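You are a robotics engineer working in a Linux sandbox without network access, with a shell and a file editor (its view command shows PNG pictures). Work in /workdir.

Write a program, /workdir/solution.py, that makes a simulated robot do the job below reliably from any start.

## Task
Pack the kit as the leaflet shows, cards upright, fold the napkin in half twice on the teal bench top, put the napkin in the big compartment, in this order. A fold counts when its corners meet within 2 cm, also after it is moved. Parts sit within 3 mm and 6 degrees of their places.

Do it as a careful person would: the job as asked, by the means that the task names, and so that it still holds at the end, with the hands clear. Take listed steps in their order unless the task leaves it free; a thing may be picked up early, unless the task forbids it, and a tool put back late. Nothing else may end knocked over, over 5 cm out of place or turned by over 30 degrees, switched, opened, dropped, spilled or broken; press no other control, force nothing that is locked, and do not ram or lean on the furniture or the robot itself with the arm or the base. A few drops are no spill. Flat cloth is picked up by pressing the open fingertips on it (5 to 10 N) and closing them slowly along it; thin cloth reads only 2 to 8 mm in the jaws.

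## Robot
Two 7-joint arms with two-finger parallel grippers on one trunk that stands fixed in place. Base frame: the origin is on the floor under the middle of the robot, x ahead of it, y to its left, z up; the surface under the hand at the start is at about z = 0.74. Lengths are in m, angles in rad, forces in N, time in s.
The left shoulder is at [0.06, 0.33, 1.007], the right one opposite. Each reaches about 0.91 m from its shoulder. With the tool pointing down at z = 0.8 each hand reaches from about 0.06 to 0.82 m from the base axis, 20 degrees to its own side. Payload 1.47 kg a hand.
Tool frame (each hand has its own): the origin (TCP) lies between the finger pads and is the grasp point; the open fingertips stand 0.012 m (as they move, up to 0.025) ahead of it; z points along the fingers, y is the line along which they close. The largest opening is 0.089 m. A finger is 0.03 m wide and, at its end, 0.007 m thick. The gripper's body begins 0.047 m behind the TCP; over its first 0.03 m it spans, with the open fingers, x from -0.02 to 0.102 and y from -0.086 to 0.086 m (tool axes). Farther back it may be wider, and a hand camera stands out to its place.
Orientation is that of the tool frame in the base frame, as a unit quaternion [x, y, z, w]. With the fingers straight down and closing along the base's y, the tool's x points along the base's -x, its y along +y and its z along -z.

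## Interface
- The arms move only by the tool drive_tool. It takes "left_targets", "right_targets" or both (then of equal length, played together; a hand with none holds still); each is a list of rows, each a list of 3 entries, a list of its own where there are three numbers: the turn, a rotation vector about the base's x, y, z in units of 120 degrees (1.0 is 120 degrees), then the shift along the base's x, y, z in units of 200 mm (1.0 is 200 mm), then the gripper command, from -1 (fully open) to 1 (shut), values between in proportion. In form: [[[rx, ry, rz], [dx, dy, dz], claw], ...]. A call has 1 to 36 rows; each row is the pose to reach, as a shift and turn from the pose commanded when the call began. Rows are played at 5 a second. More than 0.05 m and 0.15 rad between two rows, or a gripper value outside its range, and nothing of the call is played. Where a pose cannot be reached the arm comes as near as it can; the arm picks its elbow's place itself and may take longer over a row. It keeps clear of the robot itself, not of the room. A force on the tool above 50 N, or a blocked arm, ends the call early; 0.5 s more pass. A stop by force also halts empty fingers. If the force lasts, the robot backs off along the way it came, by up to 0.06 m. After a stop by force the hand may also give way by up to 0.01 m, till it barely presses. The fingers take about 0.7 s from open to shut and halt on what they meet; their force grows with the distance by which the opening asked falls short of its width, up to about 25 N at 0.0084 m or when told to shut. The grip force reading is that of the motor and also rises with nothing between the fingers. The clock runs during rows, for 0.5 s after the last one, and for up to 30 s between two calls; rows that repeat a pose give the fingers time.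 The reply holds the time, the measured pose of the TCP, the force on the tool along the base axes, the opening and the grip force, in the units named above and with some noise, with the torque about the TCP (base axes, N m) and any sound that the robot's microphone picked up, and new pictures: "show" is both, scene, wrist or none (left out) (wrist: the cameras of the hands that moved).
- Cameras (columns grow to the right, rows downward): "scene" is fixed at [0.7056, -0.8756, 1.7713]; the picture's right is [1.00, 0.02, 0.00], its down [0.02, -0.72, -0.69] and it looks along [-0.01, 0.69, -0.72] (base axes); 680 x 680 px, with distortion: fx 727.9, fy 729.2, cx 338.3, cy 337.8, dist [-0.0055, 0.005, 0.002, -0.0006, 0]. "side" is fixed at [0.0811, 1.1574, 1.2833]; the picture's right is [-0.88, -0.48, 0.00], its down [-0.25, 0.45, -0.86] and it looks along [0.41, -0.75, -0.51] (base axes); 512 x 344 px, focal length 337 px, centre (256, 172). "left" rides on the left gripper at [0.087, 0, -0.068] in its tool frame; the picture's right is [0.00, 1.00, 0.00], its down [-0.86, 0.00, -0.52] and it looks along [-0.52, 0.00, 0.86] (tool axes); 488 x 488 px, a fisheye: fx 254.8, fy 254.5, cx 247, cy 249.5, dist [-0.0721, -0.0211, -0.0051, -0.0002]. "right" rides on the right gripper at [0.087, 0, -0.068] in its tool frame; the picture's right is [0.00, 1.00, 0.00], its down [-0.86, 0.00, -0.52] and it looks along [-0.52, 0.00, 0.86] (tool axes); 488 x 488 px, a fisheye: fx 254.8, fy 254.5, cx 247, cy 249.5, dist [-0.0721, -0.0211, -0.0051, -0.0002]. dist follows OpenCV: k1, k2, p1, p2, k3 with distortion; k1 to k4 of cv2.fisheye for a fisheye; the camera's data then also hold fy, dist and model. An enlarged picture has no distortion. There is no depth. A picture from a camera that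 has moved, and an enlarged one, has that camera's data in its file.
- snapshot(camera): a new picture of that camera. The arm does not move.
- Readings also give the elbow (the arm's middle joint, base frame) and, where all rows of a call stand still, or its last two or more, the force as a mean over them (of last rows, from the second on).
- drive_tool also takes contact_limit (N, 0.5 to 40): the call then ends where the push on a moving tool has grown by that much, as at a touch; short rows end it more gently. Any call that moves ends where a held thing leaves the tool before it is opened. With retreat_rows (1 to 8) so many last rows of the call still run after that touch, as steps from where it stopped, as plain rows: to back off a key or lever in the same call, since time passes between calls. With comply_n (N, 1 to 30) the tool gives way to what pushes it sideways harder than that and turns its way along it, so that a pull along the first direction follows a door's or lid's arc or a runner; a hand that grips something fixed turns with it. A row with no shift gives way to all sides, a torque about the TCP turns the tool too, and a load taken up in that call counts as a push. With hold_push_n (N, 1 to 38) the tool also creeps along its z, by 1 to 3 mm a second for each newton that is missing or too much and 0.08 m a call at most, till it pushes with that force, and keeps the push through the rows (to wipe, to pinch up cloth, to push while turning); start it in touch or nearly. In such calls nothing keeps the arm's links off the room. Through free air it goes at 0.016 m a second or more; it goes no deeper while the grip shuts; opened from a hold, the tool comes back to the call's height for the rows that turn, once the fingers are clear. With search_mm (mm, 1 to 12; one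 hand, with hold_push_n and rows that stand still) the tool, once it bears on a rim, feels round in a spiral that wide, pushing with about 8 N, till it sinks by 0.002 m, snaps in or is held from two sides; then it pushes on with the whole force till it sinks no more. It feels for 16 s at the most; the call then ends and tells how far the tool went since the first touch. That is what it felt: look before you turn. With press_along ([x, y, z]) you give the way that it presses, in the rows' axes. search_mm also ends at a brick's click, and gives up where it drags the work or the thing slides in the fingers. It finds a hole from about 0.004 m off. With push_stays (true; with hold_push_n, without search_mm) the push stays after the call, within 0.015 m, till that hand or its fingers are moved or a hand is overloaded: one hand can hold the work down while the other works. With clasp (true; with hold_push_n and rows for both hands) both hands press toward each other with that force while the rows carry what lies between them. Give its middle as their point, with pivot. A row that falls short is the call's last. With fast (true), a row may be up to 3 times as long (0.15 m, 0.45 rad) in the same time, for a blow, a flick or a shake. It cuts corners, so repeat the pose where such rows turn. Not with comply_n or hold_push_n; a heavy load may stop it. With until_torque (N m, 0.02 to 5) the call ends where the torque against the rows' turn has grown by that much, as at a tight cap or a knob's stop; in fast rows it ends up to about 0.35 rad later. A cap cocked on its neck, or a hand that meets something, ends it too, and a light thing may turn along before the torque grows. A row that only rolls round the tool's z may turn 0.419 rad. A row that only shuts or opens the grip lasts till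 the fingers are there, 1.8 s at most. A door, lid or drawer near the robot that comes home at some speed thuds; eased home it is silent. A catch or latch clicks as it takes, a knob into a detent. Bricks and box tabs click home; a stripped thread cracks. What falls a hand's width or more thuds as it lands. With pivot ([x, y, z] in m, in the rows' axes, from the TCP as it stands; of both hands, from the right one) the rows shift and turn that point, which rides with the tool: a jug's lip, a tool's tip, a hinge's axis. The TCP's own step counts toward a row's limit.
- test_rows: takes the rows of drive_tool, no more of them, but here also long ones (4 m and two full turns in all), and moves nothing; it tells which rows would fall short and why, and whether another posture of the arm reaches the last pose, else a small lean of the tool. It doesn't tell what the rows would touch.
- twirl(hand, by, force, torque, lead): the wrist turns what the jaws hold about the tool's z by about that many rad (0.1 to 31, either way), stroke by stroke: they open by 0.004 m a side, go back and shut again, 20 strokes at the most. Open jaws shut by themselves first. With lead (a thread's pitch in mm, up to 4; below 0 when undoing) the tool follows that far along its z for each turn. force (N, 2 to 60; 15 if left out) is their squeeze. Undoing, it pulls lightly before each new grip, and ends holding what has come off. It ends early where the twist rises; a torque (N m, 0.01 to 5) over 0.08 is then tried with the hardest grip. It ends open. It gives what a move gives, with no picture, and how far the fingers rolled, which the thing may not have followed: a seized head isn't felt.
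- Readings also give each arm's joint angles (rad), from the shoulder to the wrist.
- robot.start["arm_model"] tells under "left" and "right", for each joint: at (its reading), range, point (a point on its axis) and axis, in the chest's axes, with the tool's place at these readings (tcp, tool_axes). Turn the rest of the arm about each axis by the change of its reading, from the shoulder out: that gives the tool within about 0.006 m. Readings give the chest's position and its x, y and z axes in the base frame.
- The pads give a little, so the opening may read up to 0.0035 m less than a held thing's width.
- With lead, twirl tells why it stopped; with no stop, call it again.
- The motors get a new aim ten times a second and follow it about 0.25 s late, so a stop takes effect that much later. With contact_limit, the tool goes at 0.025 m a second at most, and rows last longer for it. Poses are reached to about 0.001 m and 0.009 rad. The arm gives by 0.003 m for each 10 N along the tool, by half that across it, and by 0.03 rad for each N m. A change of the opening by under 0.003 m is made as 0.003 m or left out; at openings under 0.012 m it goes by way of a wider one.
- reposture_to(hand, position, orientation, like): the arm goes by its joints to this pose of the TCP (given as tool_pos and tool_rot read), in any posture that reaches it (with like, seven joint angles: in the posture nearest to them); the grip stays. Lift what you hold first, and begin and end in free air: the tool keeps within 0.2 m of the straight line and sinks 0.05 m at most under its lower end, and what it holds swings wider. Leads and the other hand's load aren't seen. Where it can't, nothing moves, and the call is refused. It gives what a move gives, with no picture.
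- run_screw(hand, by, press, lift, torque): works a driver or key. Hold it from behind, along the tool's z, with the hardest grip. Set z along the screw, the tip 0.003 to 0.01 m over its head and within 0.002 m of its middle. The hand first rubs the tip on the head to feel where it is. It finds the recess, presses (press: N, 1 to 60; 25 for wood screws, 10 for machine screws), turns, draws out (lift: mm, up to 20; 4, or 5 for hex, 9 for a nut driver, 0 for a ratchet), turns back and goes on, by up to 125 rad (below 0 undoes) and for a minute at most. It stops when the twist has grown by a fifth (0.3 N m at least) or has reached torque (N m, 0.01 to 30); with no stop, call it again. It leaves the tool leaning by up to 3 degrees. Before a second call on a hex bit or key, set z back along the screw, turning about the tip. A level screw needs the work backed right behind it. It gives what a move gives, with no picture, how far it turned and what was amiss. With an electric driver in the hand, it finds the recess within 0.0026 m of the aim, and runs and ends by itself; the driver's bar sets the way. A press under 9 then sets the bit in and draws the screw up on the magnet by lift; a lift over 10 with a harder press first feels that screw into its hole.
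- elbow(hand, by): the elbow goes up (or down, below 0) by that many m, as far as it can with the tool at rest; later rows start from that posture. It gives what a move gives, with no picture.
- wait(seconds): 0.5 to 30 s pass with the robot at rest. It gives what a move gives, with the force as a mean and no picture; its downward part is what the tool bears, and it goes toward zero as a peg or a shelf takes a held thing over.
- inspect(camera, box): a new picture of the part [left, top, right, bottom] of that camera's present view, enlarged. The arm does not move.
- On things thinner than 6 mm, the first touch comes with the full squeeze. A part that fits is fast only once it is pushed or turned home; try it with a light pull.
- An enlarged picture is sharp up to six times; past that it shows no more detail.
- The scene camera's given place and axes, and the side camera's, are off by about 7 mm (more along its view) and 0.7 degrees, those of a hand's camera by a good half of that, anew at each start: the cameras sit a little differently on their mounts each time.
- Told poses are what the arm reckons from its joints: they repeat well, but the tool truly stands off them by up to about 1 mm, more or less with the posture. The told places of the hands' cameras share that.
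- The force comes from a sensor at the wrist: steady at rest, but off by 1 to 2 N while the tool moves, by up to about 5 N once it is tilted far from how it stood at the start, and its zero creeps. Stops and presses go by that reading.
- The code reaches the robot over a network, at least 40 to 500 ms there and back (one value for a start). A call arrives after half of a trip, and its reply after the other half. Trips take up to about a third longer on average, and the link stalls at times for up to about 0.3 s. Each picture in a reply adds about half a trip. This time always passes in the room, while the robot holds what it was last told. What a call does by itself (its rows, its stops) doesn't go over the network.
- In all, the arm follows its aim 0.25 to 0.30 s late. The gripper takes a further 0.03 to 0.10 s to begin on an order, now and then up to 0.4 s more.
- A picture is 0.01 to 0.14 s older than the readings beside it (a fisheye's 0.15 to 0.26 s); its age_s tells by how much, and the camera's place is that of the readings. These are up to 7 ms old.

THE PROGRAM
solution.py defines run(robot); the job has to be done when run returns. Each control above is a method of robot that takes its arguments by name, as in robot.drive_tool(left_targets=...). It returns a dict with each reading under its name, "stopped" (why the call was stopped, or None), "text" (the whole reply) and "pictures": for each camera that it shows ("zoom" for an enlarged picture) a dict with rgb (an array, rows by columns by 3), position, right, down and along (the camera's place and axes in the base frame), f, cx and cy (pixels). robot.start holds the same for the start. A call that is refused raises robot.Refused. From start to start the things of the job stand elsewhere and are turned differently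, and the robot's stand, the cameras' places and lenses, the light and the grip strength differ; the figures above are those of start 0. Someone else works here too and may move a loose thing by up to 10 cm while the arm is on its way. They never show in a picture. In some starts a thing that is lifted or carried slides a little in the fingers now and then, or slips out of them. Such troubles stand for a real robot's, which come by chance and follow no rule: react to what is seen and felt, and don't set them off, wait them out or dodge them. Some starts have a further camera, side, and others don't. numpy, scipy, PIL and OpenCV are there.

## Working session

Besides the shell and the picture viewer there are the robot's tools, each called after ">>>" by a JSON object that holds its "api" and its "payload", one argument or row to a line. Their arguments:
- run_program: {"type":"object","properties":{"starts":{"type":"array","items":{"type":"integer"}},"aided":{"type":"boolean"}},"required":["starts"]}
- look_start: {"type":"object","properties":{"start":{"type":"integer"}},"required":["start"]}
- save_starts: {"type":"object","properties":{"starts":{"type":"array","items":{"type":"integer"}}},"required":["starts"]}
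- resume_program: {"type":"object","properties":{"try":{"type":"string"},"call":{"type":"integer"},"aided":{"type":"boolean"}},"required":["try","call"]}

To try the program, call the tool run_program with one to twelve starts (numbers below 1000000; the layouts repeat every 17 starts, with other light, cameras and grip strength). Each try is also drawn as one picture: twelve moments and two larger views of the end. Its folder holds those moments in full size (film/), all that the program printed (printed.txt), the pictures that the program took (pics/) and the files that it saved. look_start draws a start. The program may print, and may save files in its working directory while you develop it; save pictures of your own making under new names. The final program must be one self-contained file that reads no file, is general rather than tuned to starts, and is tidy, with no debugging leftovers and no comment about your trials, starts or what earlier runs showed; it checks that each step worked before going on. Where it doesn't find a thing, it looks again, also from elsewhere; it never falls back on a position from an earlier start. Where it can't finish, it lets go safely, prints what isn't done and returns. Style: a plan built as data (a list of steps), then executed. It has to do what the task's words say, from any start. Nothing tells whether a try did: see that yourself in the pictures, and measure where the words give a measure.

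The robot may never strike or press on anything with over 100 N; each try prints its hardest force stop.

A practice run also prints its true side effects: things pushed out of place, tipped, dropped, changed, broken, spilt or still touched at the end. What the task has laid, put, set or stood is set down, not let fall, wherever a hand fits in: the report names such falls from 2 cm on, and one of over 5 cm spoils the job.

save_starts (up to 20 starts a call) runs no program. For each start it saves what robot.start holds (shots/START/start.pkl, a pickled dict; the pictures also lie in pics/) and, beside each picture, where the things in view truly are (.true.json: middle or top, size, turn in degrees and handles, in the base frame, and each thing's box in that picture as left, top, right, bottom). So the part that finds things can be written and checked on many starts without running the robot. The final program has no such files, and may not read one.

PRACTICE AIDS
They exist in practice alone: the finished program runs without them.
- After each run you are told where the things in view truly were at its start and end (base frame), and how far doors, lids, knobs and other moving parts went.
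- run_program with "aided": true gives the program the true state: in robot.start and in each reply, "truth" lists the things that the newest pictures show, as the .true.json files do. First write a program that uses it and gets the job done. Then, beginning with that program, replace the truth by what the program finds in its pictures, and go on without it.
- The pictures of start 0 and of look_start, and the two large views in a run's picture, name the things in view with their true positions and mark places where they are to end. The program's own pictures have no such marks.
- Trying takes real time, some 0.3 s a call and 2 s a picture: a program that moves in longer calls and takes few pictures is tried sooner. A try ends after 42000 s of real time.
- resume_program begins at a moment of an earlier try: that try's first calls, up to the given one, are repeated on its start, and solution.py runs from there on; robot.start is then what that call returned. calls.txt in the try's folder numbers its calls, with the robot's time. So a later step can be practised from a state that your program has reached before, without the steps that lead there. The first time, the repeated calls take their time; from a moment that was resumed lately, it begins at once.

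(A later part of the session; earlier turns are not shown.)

```bash
cd /workdir && cat dev/p6_pack.py
```

```text
# ---------------------------------------------------------------- packing

# Where the camera stands to look over the parts: x, y from the box, yaw and tilt in degrees.
SURVEYS = (((0.36, -0.27, 0, 10), (0.52, -0.36, 0, 17), (0.64, -0.2, 0, 23), (0.79, -0.3, 0, 31)),
           ((0.72, -0.42, -20, 25), (0.84, -0.1, 20, 35), (0.55, 0.0, 20, 15), (0.33, -0.42, -30, 8)))


class Hold:
    """A part in the fingers, with its pose in the tool frame.

    Later changes are measured against how it looked when it was gripped, so that errors of its model drop out.
    A card between the pads shows only its edge, so it is felt rather than looked at.
    """

    def __init__(self, hand, part, place):
        self.hand, self.part, self.width, self.pose = hand, part, hand.width, hand.pose.inv() @ place
        self.edge_on, self.clear = self.width < 0.01, 1.0
        if self.edge_on:
            square = turn(np.cross(self.pose.R[:, 1], [0, np.sign(self.pose.R[1, 1]), 0]))
            self.pose = Pose(self.pose.p * [1, 0, 1], square @ self.pose.R)
        elif place.stands:
            view = self.look()
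            self.pose = view.tcp.inv() @ locate(part, [view], place, (0.002, 0.001, 0.0007), lean=0.01 * bool(part.rest))[0]
            self.seen, self.clear = self.match(view, self.pose, (0.001, 0.0005, 0.003), (0.001, 0.0007))

    @property
    def place(self):
        return self.hand.pose @ self.pose

    def keep(self, stopped):
        """Passes on why a move stopped, unless the part is gone."""
        if 'left the tool' in (stopped or '') or self.hand.width < 0.5 * self.width:
            raise Slipped(f'the {self.part.name} slipped out of the fingers')
        return stopped

    def move(self, *places, **options):
        return self.keep(self.hand.move(*[place @ self.pose.inv() for place in places], **options))

    def sink(self, level, limit):
        """Lowers the part's foot toward a height till it meets so much force; gives the height it is at."""
        self.move(self.place.at_height(level), pace=0.006, contact_limit=limit)
        return self.place.p[2]

    def look(self):
        points = self.pose(self.part.cloud)
        return self.hand.look(self.hand.pose(points[points[:, 0] > -0.06]), pad=10)

    def match(self, view, start, freedom, reaches):
        """Fits the outline, free by so much to sink, to shift level and to turn between the pads."""
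        def moved(x):
            return Pose(x[0] * down + x[1] * np.cross([0, 1, 0], down) + [0, x[2], 0], turn([x[3], x[4], x[5]])) @ start

        def outline(eye):
            rows = self.part.outline(eye)
            return rows[rows[:, 2] > RACK] if self.part.rest else rows

        down, eye = -view.tcp.R[2], view.tcp.inv() @ view.eye
        spread = [*freedom[:2], 0.0005, 0.001, freedom[2], 0.001]
        x, met, count = fit([(view, gripper_mask(view), outline, lambda x: moved(x).inv() @ eye)], spread, reaches)
        return moved(x), met * (count > 12)

    def check(self):
        """Looks whether the part has slid or turned in the fingers; tells if it was made out."""
        view = self.look()
        down = -view.tcp.R[2]
        tries = [self.match(view, self.seen + drop * down, (0.01, 0.0001, 0.001), (0.002, 0.001, 0.0007))
                 for drop in (0, 0.004, 0.008, 0.013, 0.018)]
        seen, met = max(tries, key=lambda found: found[1])
        sunk = met  # dev
        if met < self.clear - 0.12:
            starts = [Pose(drop * down, turn([0, pitch, 0])) @ self.seen
                      for drop in (0, 0.006, 0.012, 0.018) for pitch in (0, -0.08, 0.08, -0.16, 0.16)]
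            tries = [self.match(view, start, (0.01, 0.01, 0.2), (0.004, 0.002, 0.001, 0.0007)) for start in starts]
            turned = max(tries, key=lambda found: found[1])
            seen, met = turned if turned[1] > met + 0.14 else (seen, met)
        say(' held', (seen.p - self.seen.p) @ view.tcp.R.T * 1000, turn_of(seen.R @ self.seen.R.T) * 1000, self.clear, sunk, met)
        made_out = met > min(0.6, 0.75 * self.clear)
        if made_out:
            self.pose, self.seen = seen @ self.seen.inv() @ self.pose, seen
        return made_out


class Packer:
    """Keeps track of the box and the parts, and sets the parts into their seats."""

    def __init__(self, rig):
        self.rig, self.box, self.racks = rig, None, []
        self.parts = {part.name: part for part in kit()}

    def others(self, part=None):
        return [other for other in self.parts.values() if other is not part and other.pose]

    def room(self, part):
        clouds = [other.pose(other.cloud) for other in self.others(part)]
        return Room(self.box, np.vstack([self.box(BOX_CLOUD), *self.racks, *clouds]))

    def place_box(self, box):
        self.box = box
        for part in self.parts.values():
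            if part.packed:
                part.pose = box @ part.seat

    def seek_box(self, hand):
        for x, y in ((0.58, 0.1 * hand.side), (0.6, -0.1 * hand.side), (0.45, 0), (0.7, 0.2 * hand.side)):
            hand.go(viewpoint([x, y, BENCH], -0.3 * hand.side, rad(20), 0.45), hold=2)
            box = find_box(hand.look())
            if box:
                return self.place_box(box)
        raise Trouble('the box is not to be seen')

    def calibrate(self, name):
        """Works out how the hand's camera really sits, from views of the box and of the fingers."""
        hand = getattr(self.rig, name)
        self.rig.other(hand).park()
        for _ in range(3):
            self.seek_box(hand)
            views, azimuth = [], hand.arm.azimuth(self.box.p)
            for yaw, tilt, distance, x in ((0, 31, 0.36, -0.04), (-45, 15, 0.3, -0.05), (45, 15, 0.3, -0.05),
                                           (0, 45, 0.3, 0.08), (0, 20, 0.22, -0.02)):
                hand.move(viewpoint(self.box([x, 0, 0.02]), azimuth + rad(yaw), rad(tilt), distance), hold=2)
                views.append(hand.look(self.box(BOX_CLOUD)))
            hand.grip(0.06)
            fingers = hand.look(hand.pose(corners([-0.015, -0.04, -0.01], [0.015, 0.04, 0.025])))
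            hand.grip(OPEN)
            fix, box, met = solve_mount(views, fingers, self.box)
            say(name, 'cal', fix * 1000, met)
            if met > 0.5:
                hand.fix = fix
                return self.place_box(box)
        raise Trouble(f'the {name} camera cannot be calibrated')

    def survey(self, anew=False):
        """Looks over the bench till every part still to be packed is found; anew, from all places and for fallen ones too."""
        hand, views = self.rig.right, []
        parts = [part for part in self.parts.values() if not part.packed]
        self.rig.left.park()
        for spots in [sum(SURVEYS, ())] if anew else SURVEYS:
            for x, y, yaw, tilt in spots:
                hand.go(hand.arm.eased(overhead([x, self.box.p[1] + y, BENCH], rad(yaw), 0.33, rad(tilt))))
                hand.grip(OPEN)
                views.append(hand.look())
            missing = spot_parts(parts, views, self.room(None), anew)
            say('survey', [part.name for part in missing], [part.name for part in parts if part.pose and not part.pose.stands])
            if not missing:
                self.racks = self.racks or [part.pose(part.rack) for part in parts if part.rest]
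                return
        raise Trouble('not found: ' + ', '.join(part.name for part in missing))

    def approach(self, part, take):
        """Takes the hand over the part and looks at it closely; tells if it is where it was expected."""
        hand, expected = take.hand, part.pose
        self.rig.other(hand).park()
        hand.grip(take.opening + 0.03)
        stations, views = [hand.arm.eased(take.tool + 0.06 * UP, 0.005)], []
        if take.width < 0.01:
            aside = part.pose.R[:, 1] * np.sign(part.pose.R[:, 1] @ (hand.arm.shoulder - part.pose.p))
            stations.insert(0, hand.arm.eased((take.tool + 0.12 * aside).at_height(CRUISE)))
        for station in stations:
            dev_stopped = hand.go(station, hold=3)
            views.append(hand.look(part.pose(part.cloud), pad=14))
        pose, met = locate_near(part, views, part.pose, (0.004, 0.003, 0.002, 0.001, 0.0007), self.others(part), 0.01 * bool(part.rest))
        say(' pre', dev_stopped, (expected.inv() @ pose).p * 1000, np.degrees(wrap(pose.yaw - expected.yaw)), met)
        if met < 0.5:
            self.survey(anew=True)
            return False
        part.pose = pose
        return expected.gap(pose)[0] < 0.005 and expected.gap(pose)[1] < 0.1

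    def take(self, part, take, place):
        """Grips the part, which has been found at this place; gives the hold, or None."""
        hand, grip = take.hand, place @ take.pose.inv() @ take.tool
        hand.grip(take.opening)
        stopped = hand.move(grip + 0.03 * UP, grip, pace=0.02, contact_limit=4)
        if not stopped or hand.pose.gap(grip)[0] < 0.002:
            hand.grip(0)
            if abs(hand.width - take.width) < 0.003:
                hold = Hold(hand, part, place)
                say(' grip', hand.width - take.width, ((hand.pose @ hold.pose).p - place.p) * 1000, hold.clear)
                if hold.clear > 0.4:
                    return hold
        say(' NO GRIP', stopped, hand.width)
        hand.grip(take.opening)
        hand.move(hand.pose + 0.06 * UP, pace=0.02)
        return None

    def carry(self, hold, goal):
        """Takes the part over its goal, just high enough to pass over what stands in between."""
        hand, start, points = hold.hand, hold.place, self.room(hold.part).points
        way = (goal.p - start.p)[:2]
        shares = np.clip((points[:, :2] - start.p[:2]) @ way / (way @ way + 1e-9), 0, 1)
        aside = norm(points[:, :2] - start.p[:2] - shares[:, None] * way, axis=1) - norm(hold.part.cloud[:, :2], axis=1).max()
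        foot = max(BENCH + 0.06, points[aside < 0.03, 2].max(initial=0) + 0.02, points[aside < 0.15, 2].max(initial=0) - 0.025)
        hold.move(start.at_height(max(start.p[2], min(foot, start.p[2] + 0.02))), pace=0.012)
        stations = hand.route(goal @ hold.pose.inv(), foot + hand.pose.p[2] - hold.place.p[2] if start.stands else CRUISE)
        hold.keep(hand.travel(stations, 0.035))
        hold.keep(hand.move(stations[-1], hold=1))

    def sight_box(self, hold, seat):
        """Takes the box's pose anew as this hand sees it over the seat, and follows the box if it has been moved."""
        for _ in range(3):
            view = hold.hand.look(self.box(seat(corners([-0.1, -0.1, 0.016], [0.1, 0.1, 0.016]))))
            lumps = [other.pose(other.cloud) for other in self.others(hold.part)] + [hold.place(hold.part.cloud)]
            hidden = cv2.dilate(cover(view, lumps, gripper_mask(view)), np.ones((5, 5)))
            x, met, count = fit([(view, hidden, box_outline, lambda x: self.box.nudged(x).inv() @ view.eye)],
                                [0.003, 0.003, 0.001, 0.0005, 0.0005, 0.02], (0.005, 0.003, 0.002, 0.001, 0.0007))
            say(' box', x * 1000, met, count)
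            if met > 0.5 and count > 12:
                self.place_box(self.box.nudged(flat(x[[0, 1, 5]])))
                return
            hold.keep(hold.hand.move(hold.hand.arm.eased(hold.hand.pose + 0.15 * UP), hold=2))
            self.place_box(find_box(hold.hand.look(), self.box) or self.box)
            self.carry(hold, self.box @ seat)
        raise Trouble('the box is not to be made out')

    def tamp(self, hold, seat):
        """Presses a card's edge on the box's near wall, which sets it level in the fingers and tells how low it hangs."""
        wall = self.box @ Pose([-0.1617, seat.p[1], RIM], seat.R)
        self.carry(hold, wall)
        level = hold.sink(wall.p[2] - 0.004, 12)
        say(' tamp', (level - wall.p[2]) * 1000)
        hold.pose = hold.hand.pose.inv() @ hold.place.at_height(wall.p[2])
        self.carry(hold, self.box @ seat)

    def lower(self, hold, goal):
        """Lowers the part into its seat, circling under a light push if it meets the edge; tells if it went in."""
        hand, part, floor = hold.hand, hold.part, goal.p[2]
        mouth, target = part.socket - part.drop, floor - 0.004 * (not part.drop)
        for k in range(4):
            stopped = hold.move(goal + (mouth + 0.012 - 0.0015 * k) * UP, pace=0.015, hold=1, contact_limit=4)
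            if stopped or abs((goal.inv() @ hold.place)(part.sole) - part.sole)[:, :2].max() < 0.0005:
                break
        heights = [hold.sink(target, 2) - floor]
        for radius in (0.0012, 0.0012, 0.0018, 0.0024):
            if heights[-1] > 0.55 * mouth:
                middle = (goal @ hold.pose.inv()).at_height(hand.pose.p[2])
                circle = [middle + radius * heading(goal.yaw + k * np.pi / 4) for k in range(2, 11)]
                hold.keep(hand.play(circle + [middle], hold_push_n=2 if mouth > 0.02 else 3, press_along=[0, 0, -1]))
                heights.append(hold.place.p[2] - floor)
        if 0.001 < heights[-1] < mouth - 0.002:
            heights.append(hold.sink(target, 7) - floor)
        say(' lower', k, np.array(heights) * 1000, (goal.inv() @ hold.place).p[:2] * 1000)
        if heights[-1] < 0.0045 or heights[0] - heights[-1] > max(mouth - 0.003, 0.008):
            if hold.edge_on or not part.rest or hold.check() and norm((goal.inv() @ hold.place).p[:2]) < 0.004:
                return True
        hold.move(hold.place.at_height(floor + mouth + 0.025), pace=0.01)
        return False

    def insert(self, hold, seat):
        """Tries to set the part into its seat; tells if it went in. A container that is held uncertainly is not tried."""
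        self.carry(hold, self.box @ seat)
        for attempt in range(5 if hold.part.rest else 2):
            if hold.edge_on and attempt:
                self.tamp(hold, seat)
            if not (hold.edge_on or hold.check() or hold.part.rest):
                break
            self.sight_box(hold, seat)
            probe(self, hold.part, hold.hand, hold.pose)
            if self.lower(hold, self.box @ seat):
                return True
        if hold.part.rest:
            raise Trouble(f'the {hold.part.name} does not go into its seat')
        return False

    def set_down(self, hold, place):
        self.carry(hold, place)
        hold.move(place + 0.03 * UP, pace=0.025)
        hold.sink(place.p[2] - 0.008, 3)

    def straighten(self, hand, part, top):
        """Nudges a card that leans in its slot upright, between fingers that do not quite grip it."""
        hand.grip(0.016)
        hand.move(top + -0.012 * UP, pace=0.01, hold=1)
        self.rig.grip([hand], part.thickness + 0.0025, rows=4)
        hand.grip(0.016)

    def sits(self, hand, part):
        """Tells if the part stands where it was set: a card by a touch on its top, a container by a look."""
        if part.rest:
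            top = part.pose(part.height * UP)
            yaw = hand.arm.azimuth(top) + wrap(part.pose.yaw - hand.arm.azimuth(top), np.pi)
            tap = hand.arm.eased(tips_at(top, yaw, 0.0, 0))
            hand.grip(0)
            hand.move(tap + 0.025 * UP)
            probe(self, part, None, None)
            touched = hand.move(tap + -0.007 * UP, pace=0.006, contact_limit=5)
            excess = hand.pose(corners([-0.015, 0, fingertip(0)], [0.015, 0, fingertip(0)]))[:, 2].min() - top[2]
            hand.move(tap + 0.008 * UP)
            if touched and part.socket < 0.02:
                self.straighten(hand, part, tap)
            hand.move(hand.pose + 0.04 * UP, pace=0.02)
            say(' tap', bool(touched), excess * 1000)
            probe(self, part, None, None)
            return bool(touched) and abs(excess - 0.001) < 0.004
        for swing in (-0.6, 0.6, None):
            view = hand.look(part.pose(part.cloud), pad=10)
            seen, met = locate(part, [view], part.pose, (0.003, 0.002, 0.001), self.others(part), part.socket)
            say(' sits', (part.pose.inv() @ seen).p * 1000, met)
            if met > 0.4 and seen.gap(part.pose)[0] < 0.004:
                return True
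            if swing:
                yaw = hand.arm.azimuth(part.pose.p) + swing
                hand.go(hand.arm.eased(viewpoint(part.pose(part.height * UP), yaw, rad(20), 0.22)), hold=3)
        return False

    def plan(self, part):
        """The part's next goal in the box's frame, with the stances to take it and to set it there.

        A container that cannot go straight to its seat is stood in the big compartment; if it lies
        awkwardly for that, it is first laid across the compartment.
        """
        detour = 100 if norm((self.box.inv() @ part.pose)(part.height / 2 * UP) - BAY) < 0.06 else 10
        if part.pose.stands:
            ways = [(0, part.seat + part.drop * UP, 0)] + [(2 * detour, Pose(BAY), 0)] * (not part.rest)
        else:
            goals = [(0, Pose(BAY))] + [(detour, upright(BAY, yaw) @ part.fallen) for yaw in (0, np.pi)]
            ways = [(extra + 15 * abs(skew), goal, skew) for skew in rad([0, 20, -20, 38, -38]) for extra, goal in goals]
        best, least = None, np.inf
        for extra, goal, skew in ways:
            if extra < least:
                take, put, cost = choose(self.rig.hands, part, self.box @ goal, self.room(part), skew)
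                if cost + extra < least:
                    best, least = (goal, take, put), cost + extra
        if not best:
            raise Trouble(f'no hand can take the {part.name} to its seat')
        say(part.name, least, describe(best[1]), '|', describe(best[2]), best[0].p[0])
        return best

    def advance(self, part):
        """Takes the part to its next goal, or back to where it was if it does not go into its seat."""
        goal, take, put = self.plan(part)
        hand, expected = take.hand, part.pose
        if not self.approach(part, take):
            return
        place = part.pose @ expected.inv() @ take.pose
        hold = self.take(part, take, place)
        if not hold:
            return
        if goal.gap(part.seat)[0] > 0.02:
            self.set_down(hold, put.pose)
            part.pose = self.box @ goal
        elif self.insert(hold, self.box.inv() @ put.pose):
            part.pose, part.packed = self.box @ part.seat, True
        else:
            self.set_down(hold, place)
        hand.grip(put.opening if part.packed else take.width + 0.008)
        hand.move(hand.arm.eased(hand.pose + 0.06 * UP, 0.003), pace=0.02, hold=1)
        if part.packed and not self.sits(hand, part):
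            part.packed = False
            raise Slipped(f'the {part.name} has not stayed in its seat')

    def pack(self, name):
        part = self.parts[name]
        for _ in range(10):
            try:
                self.advance(part)
            except Slipped as slipped:
                print(f'Looking again: {slipped}.')
                self.survey(anew=True)
            if part.packed:
                return
        raise Trouble(f'the {name} cannot be packed')
```

```bash
cd /workdir && for d in runs/*_start*; do if grep -qi "slip\|left the tool" $d/printed.txt $d/said.txt 2>/dev/null; then echo "$(basename $d): $(cat $d/printed.txt $d/said.txt 2>/dev/null | grep -io "the [a-z ]* slipped\|it slipped" | sort | uniq -c | tr -s ' \n' ' ')"; fi; done; echo; for d in runs/*_start*; do grep -q "price ticket" $d/said.txt 2>/dev/null && echo -n "$(basename $d | sed 's/_start/:/') "; done; ls runs/093_start98
```

```text
032_start2: 
033_start10: 
038_start15:  1 the dill jar slipped 
053_start21:  1 the chilli jar slipped 1 the chilli jar the chilli jar slipped 
089_start85:  1 the tamper slipped 1 the tamper the tamper slipped 
091_start10:  1 the divider slipped 1 the salt pot slipped 
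091_start11:  1 the mustard jar slipped 
091_start85:  1 the vinegar bottle slipped 
092_start91: 
092_start92: 
093_start98:  1 the salt pot slipped 

031:1 032:4 032:9 033:0 033:2 033:3 033:5 036:12 036:7 037:13 037:6 037:8 038:0 038:14 038:16 053:17 054:34 054:38 066:39 066:41 066:44 089:81 089:82 089:83 089:84 089:86 089:87 089:88 091:10 091:11 091:15 091:21 091:36 091:85 091:9 093:100 093:101 093:94 093:95 093:96 093:97 093:98 093:99 calls.txt
film
film.png
log00.pkl
log01.pkl
log02.pkl
log03.pkl
pics
printed.txt
said.txt
solution.py
```

```bash
cd /workdir && grep -i -B3 -A4 "slip\|left the tool" runs/091_start10/said.txt | cut -c1-200 | head -50; echo ----; grep -i "slip\|left the tool" runs/092_start9[12]/said.txt runs/032_start2/said.txt runs/033_start10/said.txt | cut -c1-220; echo; tail -25 runs/033_start3/said.txt | cut -c1-160; cat runs/091_start10/printed.txt | head
```

```text
 18 divider 1.75 r w6+8 sw-11 t15 r0 j127,-4,17,16 | r w6+7 sw60 t15 r0 j89,10,43,-72 0.06
 20  pre None [-0.0,-0.2,0.0] -0.21 0.87
 20  grip 0.00 [0.0,-0.3,-0.0] 1.00
 20   STOP 1 stopped in row 4 (right hand): the held thing left the tool; the commanded pose is now the measured one play<play<move<travel<carry<insert
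 28 survey [] []
 28 divider 1.62 r w6+8 sw-11 t15 r-0 j126,-4,17,16 | r w6+7 sw60 t15 r0 j89,10,43,-72 0.06
 30  pre None [-0.5,-0.4,-0.0] -0.71 0.73
 30  grip 0.00 [0.0,-0.5,0.0] 1.00
--
 36 salt pot 10.44 r w40+8 sw-3 t50 r-0 j38,-2,10,7 | r w40+4 sw-49 t50 r0 j83,-23,24,89 0.14
 37  pre None [-0.0,-0.9,-0.0] 0.0000 1.00
 38  grip -0.0005 [0.1,0.4,-0.0] 1.00
 38   STOP 1 stopped in row 3 (right hand): the held thing left the tool; the commanded pose is now the measured one play<play<move<travel<carry<insert
 46 survey [] []
 46 salt pot 12.79 r w40+8 sw7 t50 r0 j37,5,12,-18 | r w40+4 sw-39 t50 r0 j91,-12,10,74 0.14
 47  pre None [-0.2,-0.9,-0.0] 0.0000 1.00
 48  grip 0.00 [-0.0,-0.1,-0.0] 1.00
----
runs/092_start91/said.txt: 23   STOP 1 stopped in row 3 (left hand): the held thing left the tool; the commanded pose is now the measured one play<move<gather<pinch_middle<fold_second<carry_out
runs/092_start92/said.txt: 41   STOP 0 stopped in row 1 (right hand): the held thing left the tool; the commanded pose is now the measured one play<move<stow<carry_out<run<<module>
runs/032_start2/said.txt: 24  CARRY stopped in row 5 (right hand): the held thing left the tool; the commanded pose is now the measured one
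runs/033_start10/said.txt: 30  CARRY stopped in row 10 (right hand): the held thing left the tool; the commanded pose is now the measured one

 60  grip -0.0005 [-0.3,0.0,0.3] 0.84
 61  held True [-0.0,-0.1,-0.1] [-0.5,-0.4,-0.1] (np.float64(0.95),) -0.0005
 61   true-believed [0.9,0.6,-0.2] tilt 0
 62  box [-0.0,-0.4,-0.2,0.0,0.0,-0.4] 0.99 78
 62  aim (0, 0) 0 [0.1,-0.3,-0.3] [-2.0,-1.4,-0.1]
 62   down 3 [0.6,0.1,0.1] [-0.3,0.3,0.8]
 63  sits [0.7,0.6,0.0] 0.95
 63 gift card right 25.00 1.31 True
 64  pre None [-0.4,-0.5,-0.0] -0.18 0.92
 65  grip -0.0001 [0.4,-0.3,0.1] 0.96
 66  held True [-0.2,0.0,-4.5] [0.1,0.2,0.0] (np.float64(1.0),) -0.0001
 66   true-believed [0.3,0.8,5.1] tilt 0
 67  box [0.5,0.7,0.4,0.0,0.0,0.2] 0.91 47
 67  aim (0, 0) 0 [-0.6,-0.2,71.8] [-3.1,-2.7,1.4]
 67   down 3 [-0.6,-0.0,-3.9] [0.0,0.2,0.8]
 68  sits [-0.6,-0.3,0.0] 0.69
 68 price ticket right 10.00 1.87 True
 69  pre None [-0.4,0.2,-0.0] -0.58 0.99
 70  grip 0.00 [0.2,0.0,0.1] 0.98
 71  held True [-0.1,0.0,-0.2] [-0.1,-0.3,0.1] (np.float64(1.0),) 0.00
 71   true-believed [0.5,0.6,0.6] tilt 0
 72  box [-0.6,-0.2,0.0,0.0,-0.0,-1.0] 0.70 50
 72  aim (0, 0) 0 [0.5,-0.1,-0.1] [-0.3,-4.4,4.0]
 72   down 3 [0.3,-1.1,-0.2] [-0.7,-0.7,2.0]
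 73  sits [-0.3,1.6,0.0] 0.38
Looking again: the divider slipped out of the fingers.
Looking again: the salt pot slipped out of the fingers.
```

View /workdir/runs/091_start10/film.png

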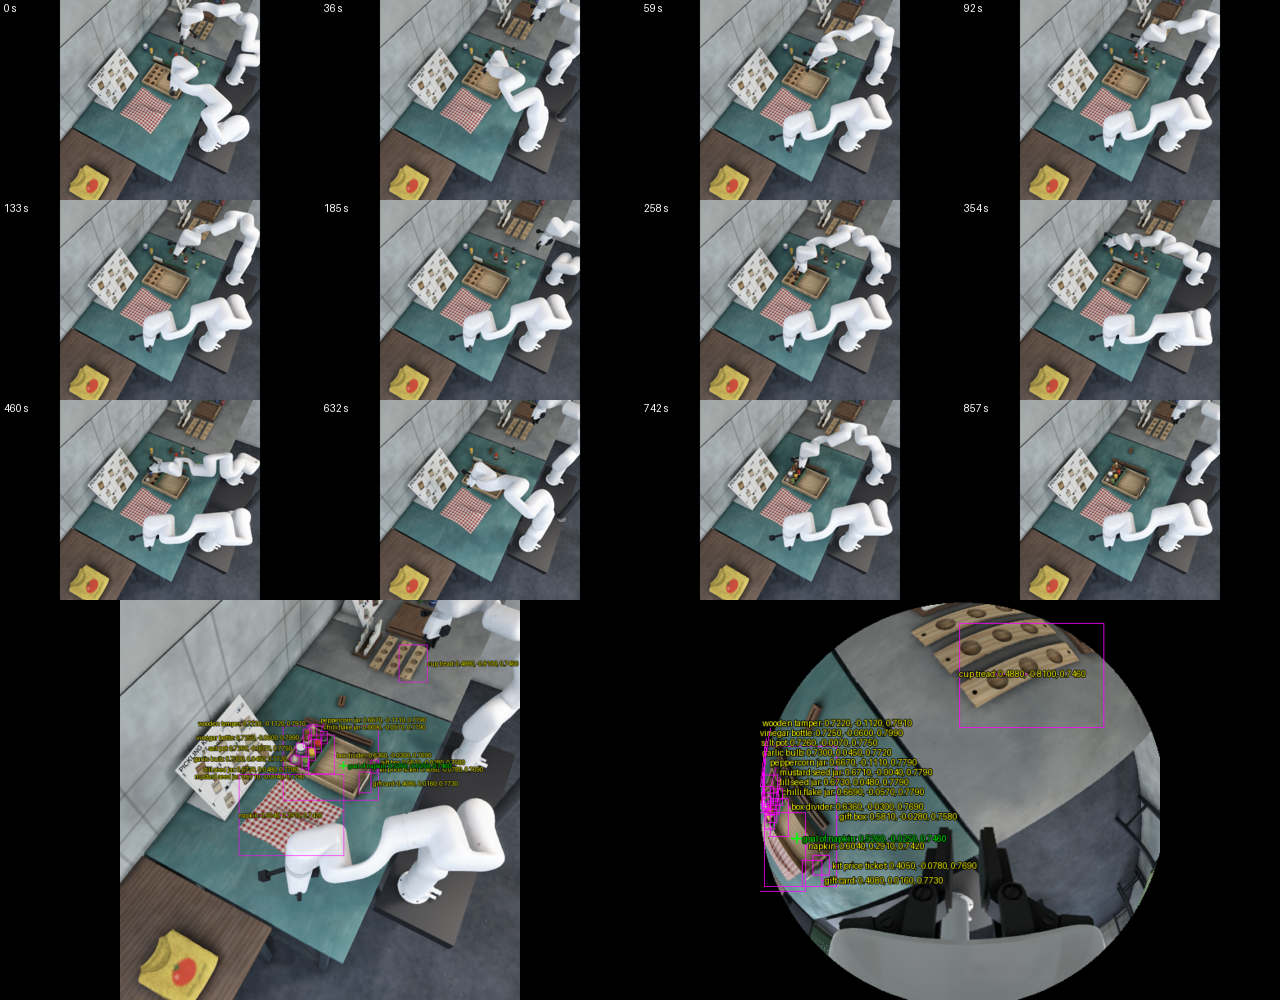

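```bash
cd /workdir && cat dev/p2_edges.py dev/p3_kit.py dev/drop.py dev/lib.py dev/tplan.py dev/pack_only.py
```

```text
# ---------------------------------------------------------------- fitting outlines to pictures

def edge(a, b, outward, sign=0, step=0.004):
    """Rows of point, tangent, outward direction and sign (+1: brighter outward, 0: either)."""
    a, b = np.array(a, float), np.array(b, float)
    count = max(2, int(norm(b - a) / step))
    points = a + (b - a) * ((np.arange(count) + 0.5) / count)[:, None]
    return np.hstack([points, np.tile([*unit(b - a), *outward, sign], (count, 1))])


def ring(centre, radius, sign=0, count=28):
    angles = (np.arange(count) + 0.3) * 2 * np.pi / count
    out = np.stack([np.cos(angles), np.sin(angles), 0 * angles], 1)
    return np.hstack([centre + radius * out, np.cross(UP, out), out, np.full((count, 1), sign)])


def gripper_mask(view):
    """The pixels that the hand's own fingers and body may cover."""
    half = view.width / 2
    tip = fingertip(view.width) + 0.0015
    lumps = [corners([-0.04, -0.05, -0.09], [0.022, 0.05, -0.042])]
    for side in (-1, 1):
        lumps += [corners([-0.0165, half - 0.001, tip - 0.04], [0.0165, half + 0.0082, tip]) * [1, side, 1],
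                  corners([-0.012, half, tip - 0.05], [0.012, half + 0.014, tip - 0.018]) * [1, side, 1],
                  corners([-0.02, half - 0.002, -0.06], [0.02, half + 0.03, tip - 0.036]) * [1, side, 1]]
    return cover(view, [view.tcp(lump) for lump in lumps])


def fingertip(width):
    """How far the fingertips stand ahead of the TCP."""
    return np.sqrt(0.055 ** 2 - (width / 2 - 0.01) ** 2) - 0.031


def tips_at(point, yaw, tilt, width):
    """The tool pose that has the fingertips just on this point."""
    pose = tool(point, yaw, tilt)
    return pose + (0.015 * abs(np.sin(tilt)) * UP - fingertip(width) * pose.R[:, 2])


def cover(view, lumps, mask=None):
    """Marks the pixels covered by convex lumps, each given by its corners."""
    mask = np.zeros(view.rgb.shape[:2], np.uint8) if mask is None else mask
    for lump in lumps:
        lump = np.vstack([lump, (lump + np.roll(lump, 1, 0)) / 2, (lump + np.roll(lump, 2, 0)) / 2])
        ahead = (lump - view.eye.p) @ view.eye.R[:, 2] > 0.01
        if ahead.sum() > 2:
            pixels = np.clip(view.project(lump[ahead]), -4000, 4000)
            cv2.fillConvexPoly(mask, cv2.convexHull(pixels.round().astype(np.int32)), 1)
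    return mask


def across(view, rows, eye, mask):
    """The rows of an outline that can be seen, with their pixels, normals and pixels per metre."""
    pixels = view.project(rows[:, :3], eye)
    along = unit(view.project(rows[:, :3] + 1e-4 * rows[:, 3:6], eye) - pixels)
    normals = along[:, ::-1] * [-1, 1]
    outward = ((view.project(rows[:, :3] + 1e-4 * rows[:, 6:9], eye) - pixels) * normals).sum(1)
    normals *= np.where(outward < 0, -1, 1)[:, None]
    seen = view.inside(pixels, 5) & (sample(mask, pixels) == 0) & ((rows[:, :3] - eye.p) @ eye.R[:, 2] > 0.02)
    scale = view.f[0] / np.median(norm(rows[:, :3] - eye.p, axis=1)) if len(rows) else 1.0
    return rows[seen], pixels[seen], normals[seen], scale


def contrast(change, signs):
    """The strength of an edge from the change of colour over it."""
    either = norm(change, axis=-1) / np.sqrt(3)
    return np.where(signs == 0, either, signs * change.mean(-1))


def trace(view, rows, eye, mask, reach):
    """Looks for the picture's edge within reach (m) of each point of the outline."""
    rows, pixels, normals, scale = across(view, rows, eye, mask)
    reach = max(reach * scale, 2.5)
    step = max(0.5, reach / 16)
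    image = cv2.GaussianBlur(view.rgb.astype(np.float32), (0, 0), max(0.7, step))
    offsets = np.arange(-int(reach / step) - 2, int(reach / step) + 3) * step
    line = pixels[:, None] + normals[:, None] * offsets[:, None]
    sideways = 1.5 * normals[:, None, ::-1] * [-1, 1]
    colours = sum(sample(image, line + k * sideways) for k in (-1, 0, 1)) / 3
    change = (colours[:, 3:] - colours[:, :-3]) * 120 / (colours[:, 3:] + colours[:, :-3] + 60).mean(-1, keepdims=True)
    strength = contrast(change, rows[:, 9:10])
    offsets = (offsets[3:] + offsets[:-3]) / 2
    peaks = strength[:, 1:-1] * (strength[:, 1:-1] >= np.maximum(strength[:, :-2], strength[:, 2:]))
    best = (np.sqrt(np.maximum(peaks, 0)) * np.exp(-(offsets[1:-1] / reach) ** 2)).argmax(1) + 1
    a, b, c = (strength[np.arange(len(best)), best + k] for k in (-1, 0, 1))
    shift = offsets[best] + step * np.clip((a - c) / np.minimum(2 * (a - 2 * b + c), -1e-6), -1, 1)
    weight = np.clip((b - 2.5) / 5, 0, 1) * (b >= np.maximum(a, c))
    return rows[:, :3], pixels + normals * shift[:, None], normals, weight, scale


def fit(terms, spread, reaches, start=None):
    """Finds the small changes x that lay outlines onto the edges in pictures.

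    A term is (view, mask, outline, eye): eye(x) is the camera's pose in the outline's frame, and
    outline(eye) the rows to look for. spread tells how far each entry of x may be from zero.
    Returns x, the share of the outlines that was met, and how many points were in view.
    """
    spread = np.array(spread, float)
    x = np.zeros(len(spread)) if start is None else np.array(start, float)
    for reach in reaches:
        marks = [trace(view, outline(eye(x)), eye(x), mask, reach) for view, mask, outline, eye in terms]
        weights = np.concatenate([mark[3] for mark in marks])
        scales = np.concatenate([np.full(len(mark[3]), mark[4]) for mark in marks])
        if len(weights) < 8:
            return x, 0.0, len(weights)

        def misses(x):
            return np.concatenate([((view.project(mark[0], eye(x)) - mark[1]) * mark[2]).sum(1)
                                   for (view, _, _, eye), mark in zip(terms, marks)])

        miss = misses(x)
        J = np.stack([(misses(x + 1e-5 * e) - miss) / 1e-5 for e in np.eye(len(x))], 1)
        change = np.zeros(len(x))
        for softness in (1, 0.5, 0.25, 0.25):
            w = weights / (1 + ((miss + J @ change) / np.maximum(0.6, softness * reach * scales)) ** 2) ** 2
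            change = -np.linalg.solve(J.T @ (J * w[:, None]) + np.diag(spread ** -2), J.T @ (w * miss) + x / spread ** 2)
        x = x + change
    met = (weights > 0.2) & (abs(miss + J @ change) < np.maximum(1.0, 0.0005 * scales))
    return x, met.mean(), len(met)


# ---------------------------------------------------------------- colours

def tones(view):
    """Each pixel's redness, blueness and brightness in logarithms, relative to the bench top."""
    logs = np.log(cv2.GaussianBlur(view.rgb.astype(np.float32), (0, 0), 0.7) + 10)
    tone = np.dstack([logs[..., 0] - logs[..., 1], logs[..., 2] - logs[..., 1], logs.mean(2)])
    spots = tone[::4, ::4].reshape(-1, 3)
    teal = spots[(spots[:, 0] < -0.2) & (spots[:, 1] > -0.22)]
    return tone - (np.median(teal, 0) if len(teal) > 50 else np.median(spots, 0))


def likeness(tone, colour):
    """From 0 to 1, how well the tones agree with a colour given as ranges."""
    low, high = np.array(colour).T
    return np.exp(-((np.maximum(0, np.maximum(low - tone, tone - high)) / [0.07, 0.07, 0.14]) ** 2).sum(-1))


class Chart:
    """What several views show over a part of the bench, as maps at chosen heights."""

    def __init__(self, views, low, high, cell=0.003):
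        self.cell = cell
        xs, ys = (np.arange(low[k], high[k], cell) for k in (0, 1))
        self.grid = np.stack([*np.meshgrid(xs, ys, indexing='ij'), np.full((len(xs), len(ys)), BENCH)], -1)
        self.views = [(view, tones(view), gripper_mask(view)) for view in views]
        self.layers = {}

    def seen(self, height):
        """For each view, the tones of the cells at this height and which cells it shows."""
        if height not in self.layers:
            self.layers[height] = []
            for view, tone, mask in self.views:
                pixels = view.project(self.grid + height * UP)
                seen = view.inside(pixels) & (sample(mask, pixels) == 0)
                self.layers[height].append((sample(tone, pixels), seen))
        return self.layers[height]

    def layer(self, height, colour):
        """How much the views agree that each cell at this height has the colour."""
        votes = sum(likeness(tone, colour) * seen for tone, seen in self.seen(height))
        count = sum(seen for _, seen in self.seen(height))
        return ((votes / np.maximum(count, 1.15)) ** 2).astype(np.float32)

    def stencil(self, yaw, size, offset=0.0):
        """Averages over a disc (one size) or a rectangle (two) that is offset along its y, less a band round it."""
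        reach = int((norm(size) / 2 + abs(offset) + 0.02) / self.cell)
        spots = np.stack(np.meshgrid(*[np.arange(-reach, reach + 1) * self.cell] * 2, indexing='ij'), -1)
        if len(size) == 1:
            beyond = norm(spots, axis=-1) - size[0] / 2
        else:
            beyond = (abs(spots @ turn([0, 0, yaw])[:2, :2] - [0, offset]) - np.array(size) / 2).max(-1)
        inner = np.clip(0.5 - beyond / self.cell, 0, 1)
        band = (beyond > 0.003) & (beyond < 0.013)
        return (inner / inner.sum() - band / band.sum()).astype(np.float32)

    def guesses(self, patches, count, allowed=1):
        """The likeliest poses of a thing with these patches (height, colour, size, any offset), with their scores."""
        yaws = [0.0] if len(patches[0][2]) == 1 else rad(np.arange(-90, 90, 3)) * (len(patches[0]) - 2)
        maps = [self.layer(*patch[:2]) for patch in patches]
        scores = np.array([sum(cv2.filter2D(layer, -1, self.stencil(yaw, *patch[2:]), borderType=cv2.BORDER_CONSTANT)
                               for layer, patch in zip(maps, patches)) / len(maps) for yaw in yaws])
        best = scores.max(0) * allowed
        found = []
        for _ in range(count):
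            cell = np.unravel_index(best.argmax(), best.shape)
            found.append((upright(self.grid[cell], yaws[scores[:, cell[0], cell[1]].argmax()]), float(best[cell])))
            best[norm(self.grid - self.grid[cell], axis=-1) < 0.02] = -1
        return found


# ---------------------------------------------------------------- the kit

# Colours as ranges of redness, blueness and brightness relative to the bench top.
GREEN = ((0.0, 0.2), (-0.8, -0.38), (-0.1, 0.7))
YELLOW = ((0.38, 0.55), (-1.1, -0.55), (0.2, 0.8))
RED = ((0.85, 1.5), (-0.42, -0.12), (-0.35, 0.3))
BLACK = ((0.28, 0.4), (-0.05, 0.03), (-0.95, -0.25))
WHITE = ((0.22, 0.34), (-0.03, 0.04), (0.7, 1.1))
IVORY = ((0.27, 0.37), (-0.14, -0.07), (0.0, 0.9))
WOOD = ((0.4, 0.53), (-0.3, -0.19), (-0.15, 0.7))
GOLD = ((0.42, 0.58), (-0.92, -0.62), (-0.55, 0.35))
AMBER = ((0.56, 0.9), (-0.6, -0.14), (-0.8, 0.05))
FOREST = ((-0.16, 0.08), (-0.23, -0.14), (-0.95, 0.1))
PAPER = ((0.22, 0.37), (-0.14, 0.04), (0.0, 1.1))
WALNUT = ((0.4, 0.56), (-0.18, -0.07), (-0.8, -0.15))
DILL = ((0.04, 0.15), (-0.65, -0.24), (-0.45, 0.3))
MUSTARD = ((0.39, 0.53), (-0.85, -0.42), (-0.2, 0.6))
CHILLI = ((0.8, 1.25), (-0.25, 0.0), (-0.5, 0.35))
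PEPPER = ((0.23, 0.35), (-0.03, 0.05), (-0.9, -0.2))
BLUE = ((-0.05, 0.15), (0.3, 0.5), (-0.35, 0.3))
LABEL = ((0.26, 0.36), (-0.11, 0.0), (0.4, 1.0))

# The box's frame: x runs toward the holes, y to the left, and z starts on the bench.
FLOOR, TRAY, RIM, LEDGE = 0.006, 0.0222, 0.036, 0.0175
BACK_ROW, FRONT_ROW, PITCH = 0.1442, 0.0883, 0.053
HOLES = ([(BACK_ROW, (1.5 - k) * PITCH, r) for k, r in enumerate((0.021, 0.021, 0.019, 0.0175))]
         + [(FRONT_ROW, (1.5 - k) * PITCH, 0.016) for k in range(4)])
SLOT_LINE = -0.1729
SLOTS = ((0.0359, 0.0916, 0.004), (-0.0577, 0.0495, 0.005))     # middle, length, width
GUIDE_LINE = 0.0555
BAY = np.array([-0.055, 0.0, FLOOR])                            # the middle of the big compartment
RACK = 0.016                                                    # the height of the cards' racks on the bench
BOX_PATCHES = [(0.03, (*WOOD[:2], (-1.0, 0.9)), (0.346, 0.236))]


def box_rows():
    far, near, half, wall = 0.18, -0.1656, 0.11775, 0.0075
    rows = [ring([x, y, TRAY], r, 1) for x, y, r in HOLES]
    for x, out in ((far, 1), (near, -1)):
        rows += [edge([x, -0.114, RIM], [x, 0.114, RIM], [out, 0, 0], -1, 0.006),
                 edge([x - out * wall, -0.105, RIM], [x - out * wall, 0.105, RIM], [-out, 0, 0], -1, 0.006)]
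    for out in (-1, 1):
        rows += [edge([near + 0.004, out * half, z], [far - 0.004, out * half, z], [0, out, 0], sign, 0.006)
                 for z, sign in ((RIM, -1), (0, 0))]
        for y, length, width in SLOTS:
            x, end = SLOT_LINE + out * width / 2, y + out * length / 2
            rows += [edge([x, y - length / 2 + 0.002, LEDGE], [x, y + length / 2 - 0.002, LEDGE], [out, 0, 0], 1, 0.003),
                     edge([SLOT_LINE - 0.001, end, LEDGE], [SLOT_LINE + 0.001, end, LEDGE], [0, out, 0], 1, 0.0006)]
    return np.vstack(rows)


BOX_ROWS = box_rows()


def box_outline(eye):
    """The box's edges that stand out from this place: its silhouette, holes and slots."""
    points, sight = BOX_ROWS[:, :3], eye.p - BOX_ROWS[:, :3]
    at_rim = points + sight * ((RIM - points[:, 2]) / sight[:, 2])[:, None]
    facing = (sight * BOX_ROWS[:, 6:9]).sum(1)
    rim = (points[:, 2] == RIM) & (facing < -0.005 * (BOX_ROWS[:, 7] == 0))
    foot = (points[:, 2] == 0) & (facing >= 0)
    hole = (points[:, 2] == TRAY) & (at_rim[:, 0] < 0.170) & (abs(at_rim[:, 1]) < 0.108)
    slot = (points[:, 2] == LEDGE) & (at_rim[:, 0] < -0.1675)
    return BOX_ROWS[rim | foot | hole | slot]


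def finger_rows(width):
    """The edges of the fingers against the background, in the tool frame."""
    half, tip = width / 2, 0.0187
    rows = []
    for s in (-1, 1):
        rows += [edge([0.015, s * (half + 0.007), tip - 0.014], [0.015, s * (half + 0.007), tip - 0.001], [0, s, 0], 1, 0.0006),
                 edge([0.015, s * (half + 0.0026), tip], [0.015, s * (half + 0.0064), tip], [0, 0, 1], 1, 0.0002)]
    return np.vstack(rows)


def flat(x):
    """A change of (x, y, yaw) as a nudge of a pose."""
    return [x[0], x[1], 0, 0, 0, x[2]]


def find_box(view, last=None):
    """The box's pose from one wide picture, or None; the search also starts from where it was last seen."""
    best, mask = (0.45, None), gripper_mask(view)
    blobs = Chart([view], (0.2, -0.55), (1.0, 0.45), 0.005).guesses(BOX_PATCHES, 2)
    guesses = [pose.nudged(flat([x, y, yaw])).nudged(flat([-0.007, 0, 0]))
               for pose, _ in blobs for x in (0, -0.015, 0.015) for y in (0, -0.015, 0.015) for yaw in (0, np.pi)]
    for guess in [last] * bool(last) + guesses:
        term = (view, mask, box_outline, lambda x: guess.nudged(flat(x)).inv() @ view.eye.nudged(x[3:]))
        x, met, count = fit([term], [0.01, 0.01, 0.05] + [0.003] * 6, (0.012, 0.008, 0.005, 0.003))
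        if met > best[0] and count > 150:
            best = (met, guess.nudged(flat(x)))
        if best[0] > 0.7:
            break
    return best[1]


def solve_mount(views, finger_view, box):
    """The camera's offset from its told place, the box's pose, and how well both outlines were met."""
    def box_eye(k, view):
        return lambda x: box.nudged([*x[6:9], 0, 0, x[9]]).inv() @ view.told.nudged(x[:6] + x[10 + 6 * k:16 + 6 * k])

    spread = [0.005] * 3 + [0.007] * 3 + [0.01, 0.01, 0.0005, 0.03] + ([0.0003] * 3 + [0.0004] * 3) * len(views)
    terms = [(view, gripper_mask(view), box_outline, box_eye(k, view)) for k, view in enumerate(views)]
    x, _, _ = fit(terms, spread, (0.009, 0.007, 0.005, 0.003, 0.002))
    rows, clear = finger_rows(finger_view.width), np.zeros(finger_view.rgb.shape[:2], np.uint8)
    mount = finger_view.tcp.inv() @ finger_view.told
    terms.append((finger_view, clear, lambda eye: rows, lambda x: mount.nudged(x[:6])))
    x, met, _ = fit(terms, spread, (0.003, 0.002, 0.0015, 0.001), x)
    fingers_met = fit([(finger_view, clear, lambda eye: rows, lambda _: mount.nudged(x[:6]))], [1], [0.001])[1]
    return x[:6], box.nudged([*x[6:8], 0, 0, 0, x[9]]), min(met, fingers_met)
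def run(robot):
    rig = Rig(robot); pk = Packer(rig)
    try:
        rig.wake(); pk.calibrate('right'); pk.survey()
        rng = np.random.default_rng(int(pk.box.p[0] * 1e4)); rounds = [p for p in pk.parts.values() if not p.rest]
        inbay = rng.choice(8, 2, replace=False)
        for k, part in enumerate(rounds):
            goal = pk.box @ Pose(BAY + [0, 0.05 if k == inbay[0] else -0.05, 0])
            pair = choose([rig.right], part, goal, pk.room(part))
            if not pair: continue
            take, put = pair; grip = take.pose.inv() @ take.tool; part.pose = take.pose
            pk.approach(part, take); hold = pk.take(part, take, part.pose @ grip)
            if not hold: continue
            h = take.hand
            try:
                if k in inbay: pk.carry(hold, put.pose)
                hold.move(hold.place.at_height(BENCH + 0.035))
                tilt = np.arccos(-h.pose.R[2, 2]); a = rad(40) if tilt < rad(20) or h.arm.spare(h.pose) < 0.12 else -rad(40)
                h.move(Pose(h.pose.p, turn(a * h.pose.R[:, 1]) @ h.pose.R), hold=1)
            except Slipped: say('SLIP', part.name)
            h.grip(hold.width + 0.02); rig.note(robot.wait(seconds=1)); h.move(h.arm.eased(h.pose + 0.1 * UP))
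            part.pose = None
        h = rig.right; h.grip(OPEN); TAG[0] = 'fallen'
        for x, y, yaw, tilt in SURVEYS[0] + SURVEYS[1] + ((pk.box.p[0] - 0.05, 0, 20, 15),):
            h.go(h.arm.eased(overhead([x, pk.box.p[1] + y, BENCH], rad(yaw), 0.33, rad(tilt))), hold=3); h.look()
        LOG[-1]['box'] = (pk.box.p, pk.box.R)
    finally: dump()
import sys, glob, pickle, time, json
sys.path.insert(0, '/workdir/dev')
from show import *
for _f in sorted(glob.glob('/workdir/dev/p[0-9]_*.py')): exec(compile(open(_f).read(), _f, 'exec'))
np.set_printoptions(precision=2, suppress=True, linewidth=170)
def mkview(l, fix=None):
    R = l['told'][1]
    v = View(dict(rgb=l['rgb'], position=l['told'][0], right=R[:, 0], down=R[:, 1], along=R[:, 2], f=l['f'][0], fy=l['f'][1], cx=l['c'][0] + .5, cy=l['c'][1] + .5, model=l['model'], dist=l['k']), None, Pose(*l['tcp']), l['width'])
    v.eye = v.told.nudged(l['fix'] if fix is None else fix); v.l = l
    return v
def truth(start, cam='scene'):
    T = {}
    for f in glob.glob(f'/workdir/shots/{start % 17}/pics/*.true.json'):
        T.update({t['name']: t for t in json.load(open(f))['things']})
    return T
def tbox(T): return upright([*T['gift box']['centre'][:2], BENCH], rad(T['gift box']['yaw'] + 90))
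def draw(view, rows, eye, mask=None, reach=0.001, k=2):
    im = cv2.resize(view.rgb, None, fx=k, fy=k, interpolation=cv2.INTER_CUBIC)
    mask = np.zeros(view.rgb.shape[:2], np.uint8) if mask is None else mask
    m = cv2.resize(mask, None, fx=k, fy=k); im[(m > 0) & (cv2.erode(m, np.ones((3, 3))) == 0)] = (0, 255, 255)
    P, px, n, w, sc = trace(view, rows, eye, mask, reach)
    for p in view.project(P, eye): cv2.circle(im, tuple(np.round((p + .5) * k - .5).astype(int)), 2, (0, 255, 0), -1)
    for p in px[w > 0.2]: cv2.circle(im, tuple(np.round((p + .5) * k - .5).astype(int)), 1, (255, 0, 0), -1)
    return im
TN={'divider':'box divider','garlic bulb':'garlic bulb','salt pot':'salt pot','vinegar bottle':'vinegar bottle','tamper':'wooden tamper','dill jar':'dill seed jar','mustard jar':'mustard seed jar','chilli jar':'chilli flake jar','peppercorn jar':'peppercorn jar','gift card':'gift card','price ticket':'kit price ticket'}
import sys; sys.path.insert(0,'/workdir/dev')
from lib import *
class Fake:
    def __init__(s, n): s.start = pickle.load(open(f'/workdir/shots/{n}/start.pkl', 'rb'))
def scene(n, upto):
    rig = Rig(Fake(n)); pk = Packer(rig); T = truth(n); pk.box = tbox(T)
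    for k, p in enumerate(pk.parts.values()):
        t = T[TN[p.name]]; p.pose = upright([*t['centre'][:2], BENCH + p.rest], rad(t['yaw']))
        if p.rest and hasattr(pk, 'note_racks'): pass
    if hasattr(pk, 'find_parts'): pk.racks = [p.pose(p.rack) for p in pk.parts.values() if p.rest]
    for p in list(pk.parts.values())[:upto]: p.packed = True
    pk.place_box(pk.box); return rig, pk
def desc(s):
    if s is None: return '-'
    j = s.hand.arm.posture(s.tool); R = s.tool.R
    return f'{s.hand.name[0]} w{s.width*1000:.0f} sw{np.degrees(s.hand.arm.swing(s.tool)):.0f} t{np.degrees(np.arcsin(R[2,0])):.0f} r{np.degrees(np.arcsin(R[2,1])):.0f} j{np.degrees(j[2:]).round().astype(int).tolist()}'
if __name__ == '__main__':
    for n, k, xy in ((4, 7, (0.876, -0.207)), (3, 3, (0.5, -0.36))):
        rig, pk = scene(n, k); part = list(pk.parts.values())[k]; room = pk.room(part)
        for where, base in (('far', upright([*xy, BENCH])), ('bay', pk.box @ Pose(BAY))):
            for yaw in range(0, 360, 45):
                start = base @ upright(0 * UP, rad(yaw)) @ part.fallen; t0 = time.time()
                a, b, c = choose(rig.hands, part, start, pk.box @ Pose(BAY), room)
                o = f'{n} {where} cap{(yaw + 90) % 360} {c:.0f} {desc(a)} | {desc(b)} {time.time() - t0:.0f}s'
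                if c > 25:
                    a, b, c = choose(rig.hands, part, start, pk.box @ upright(BAY, np.pi) @ part.fallen, room); o += f' LAY {c:.0f} {desc(a)}'
                print(o)
SHOTS = ()
SKIP = ("find the napkin", "fold", "tighten", "put")
```

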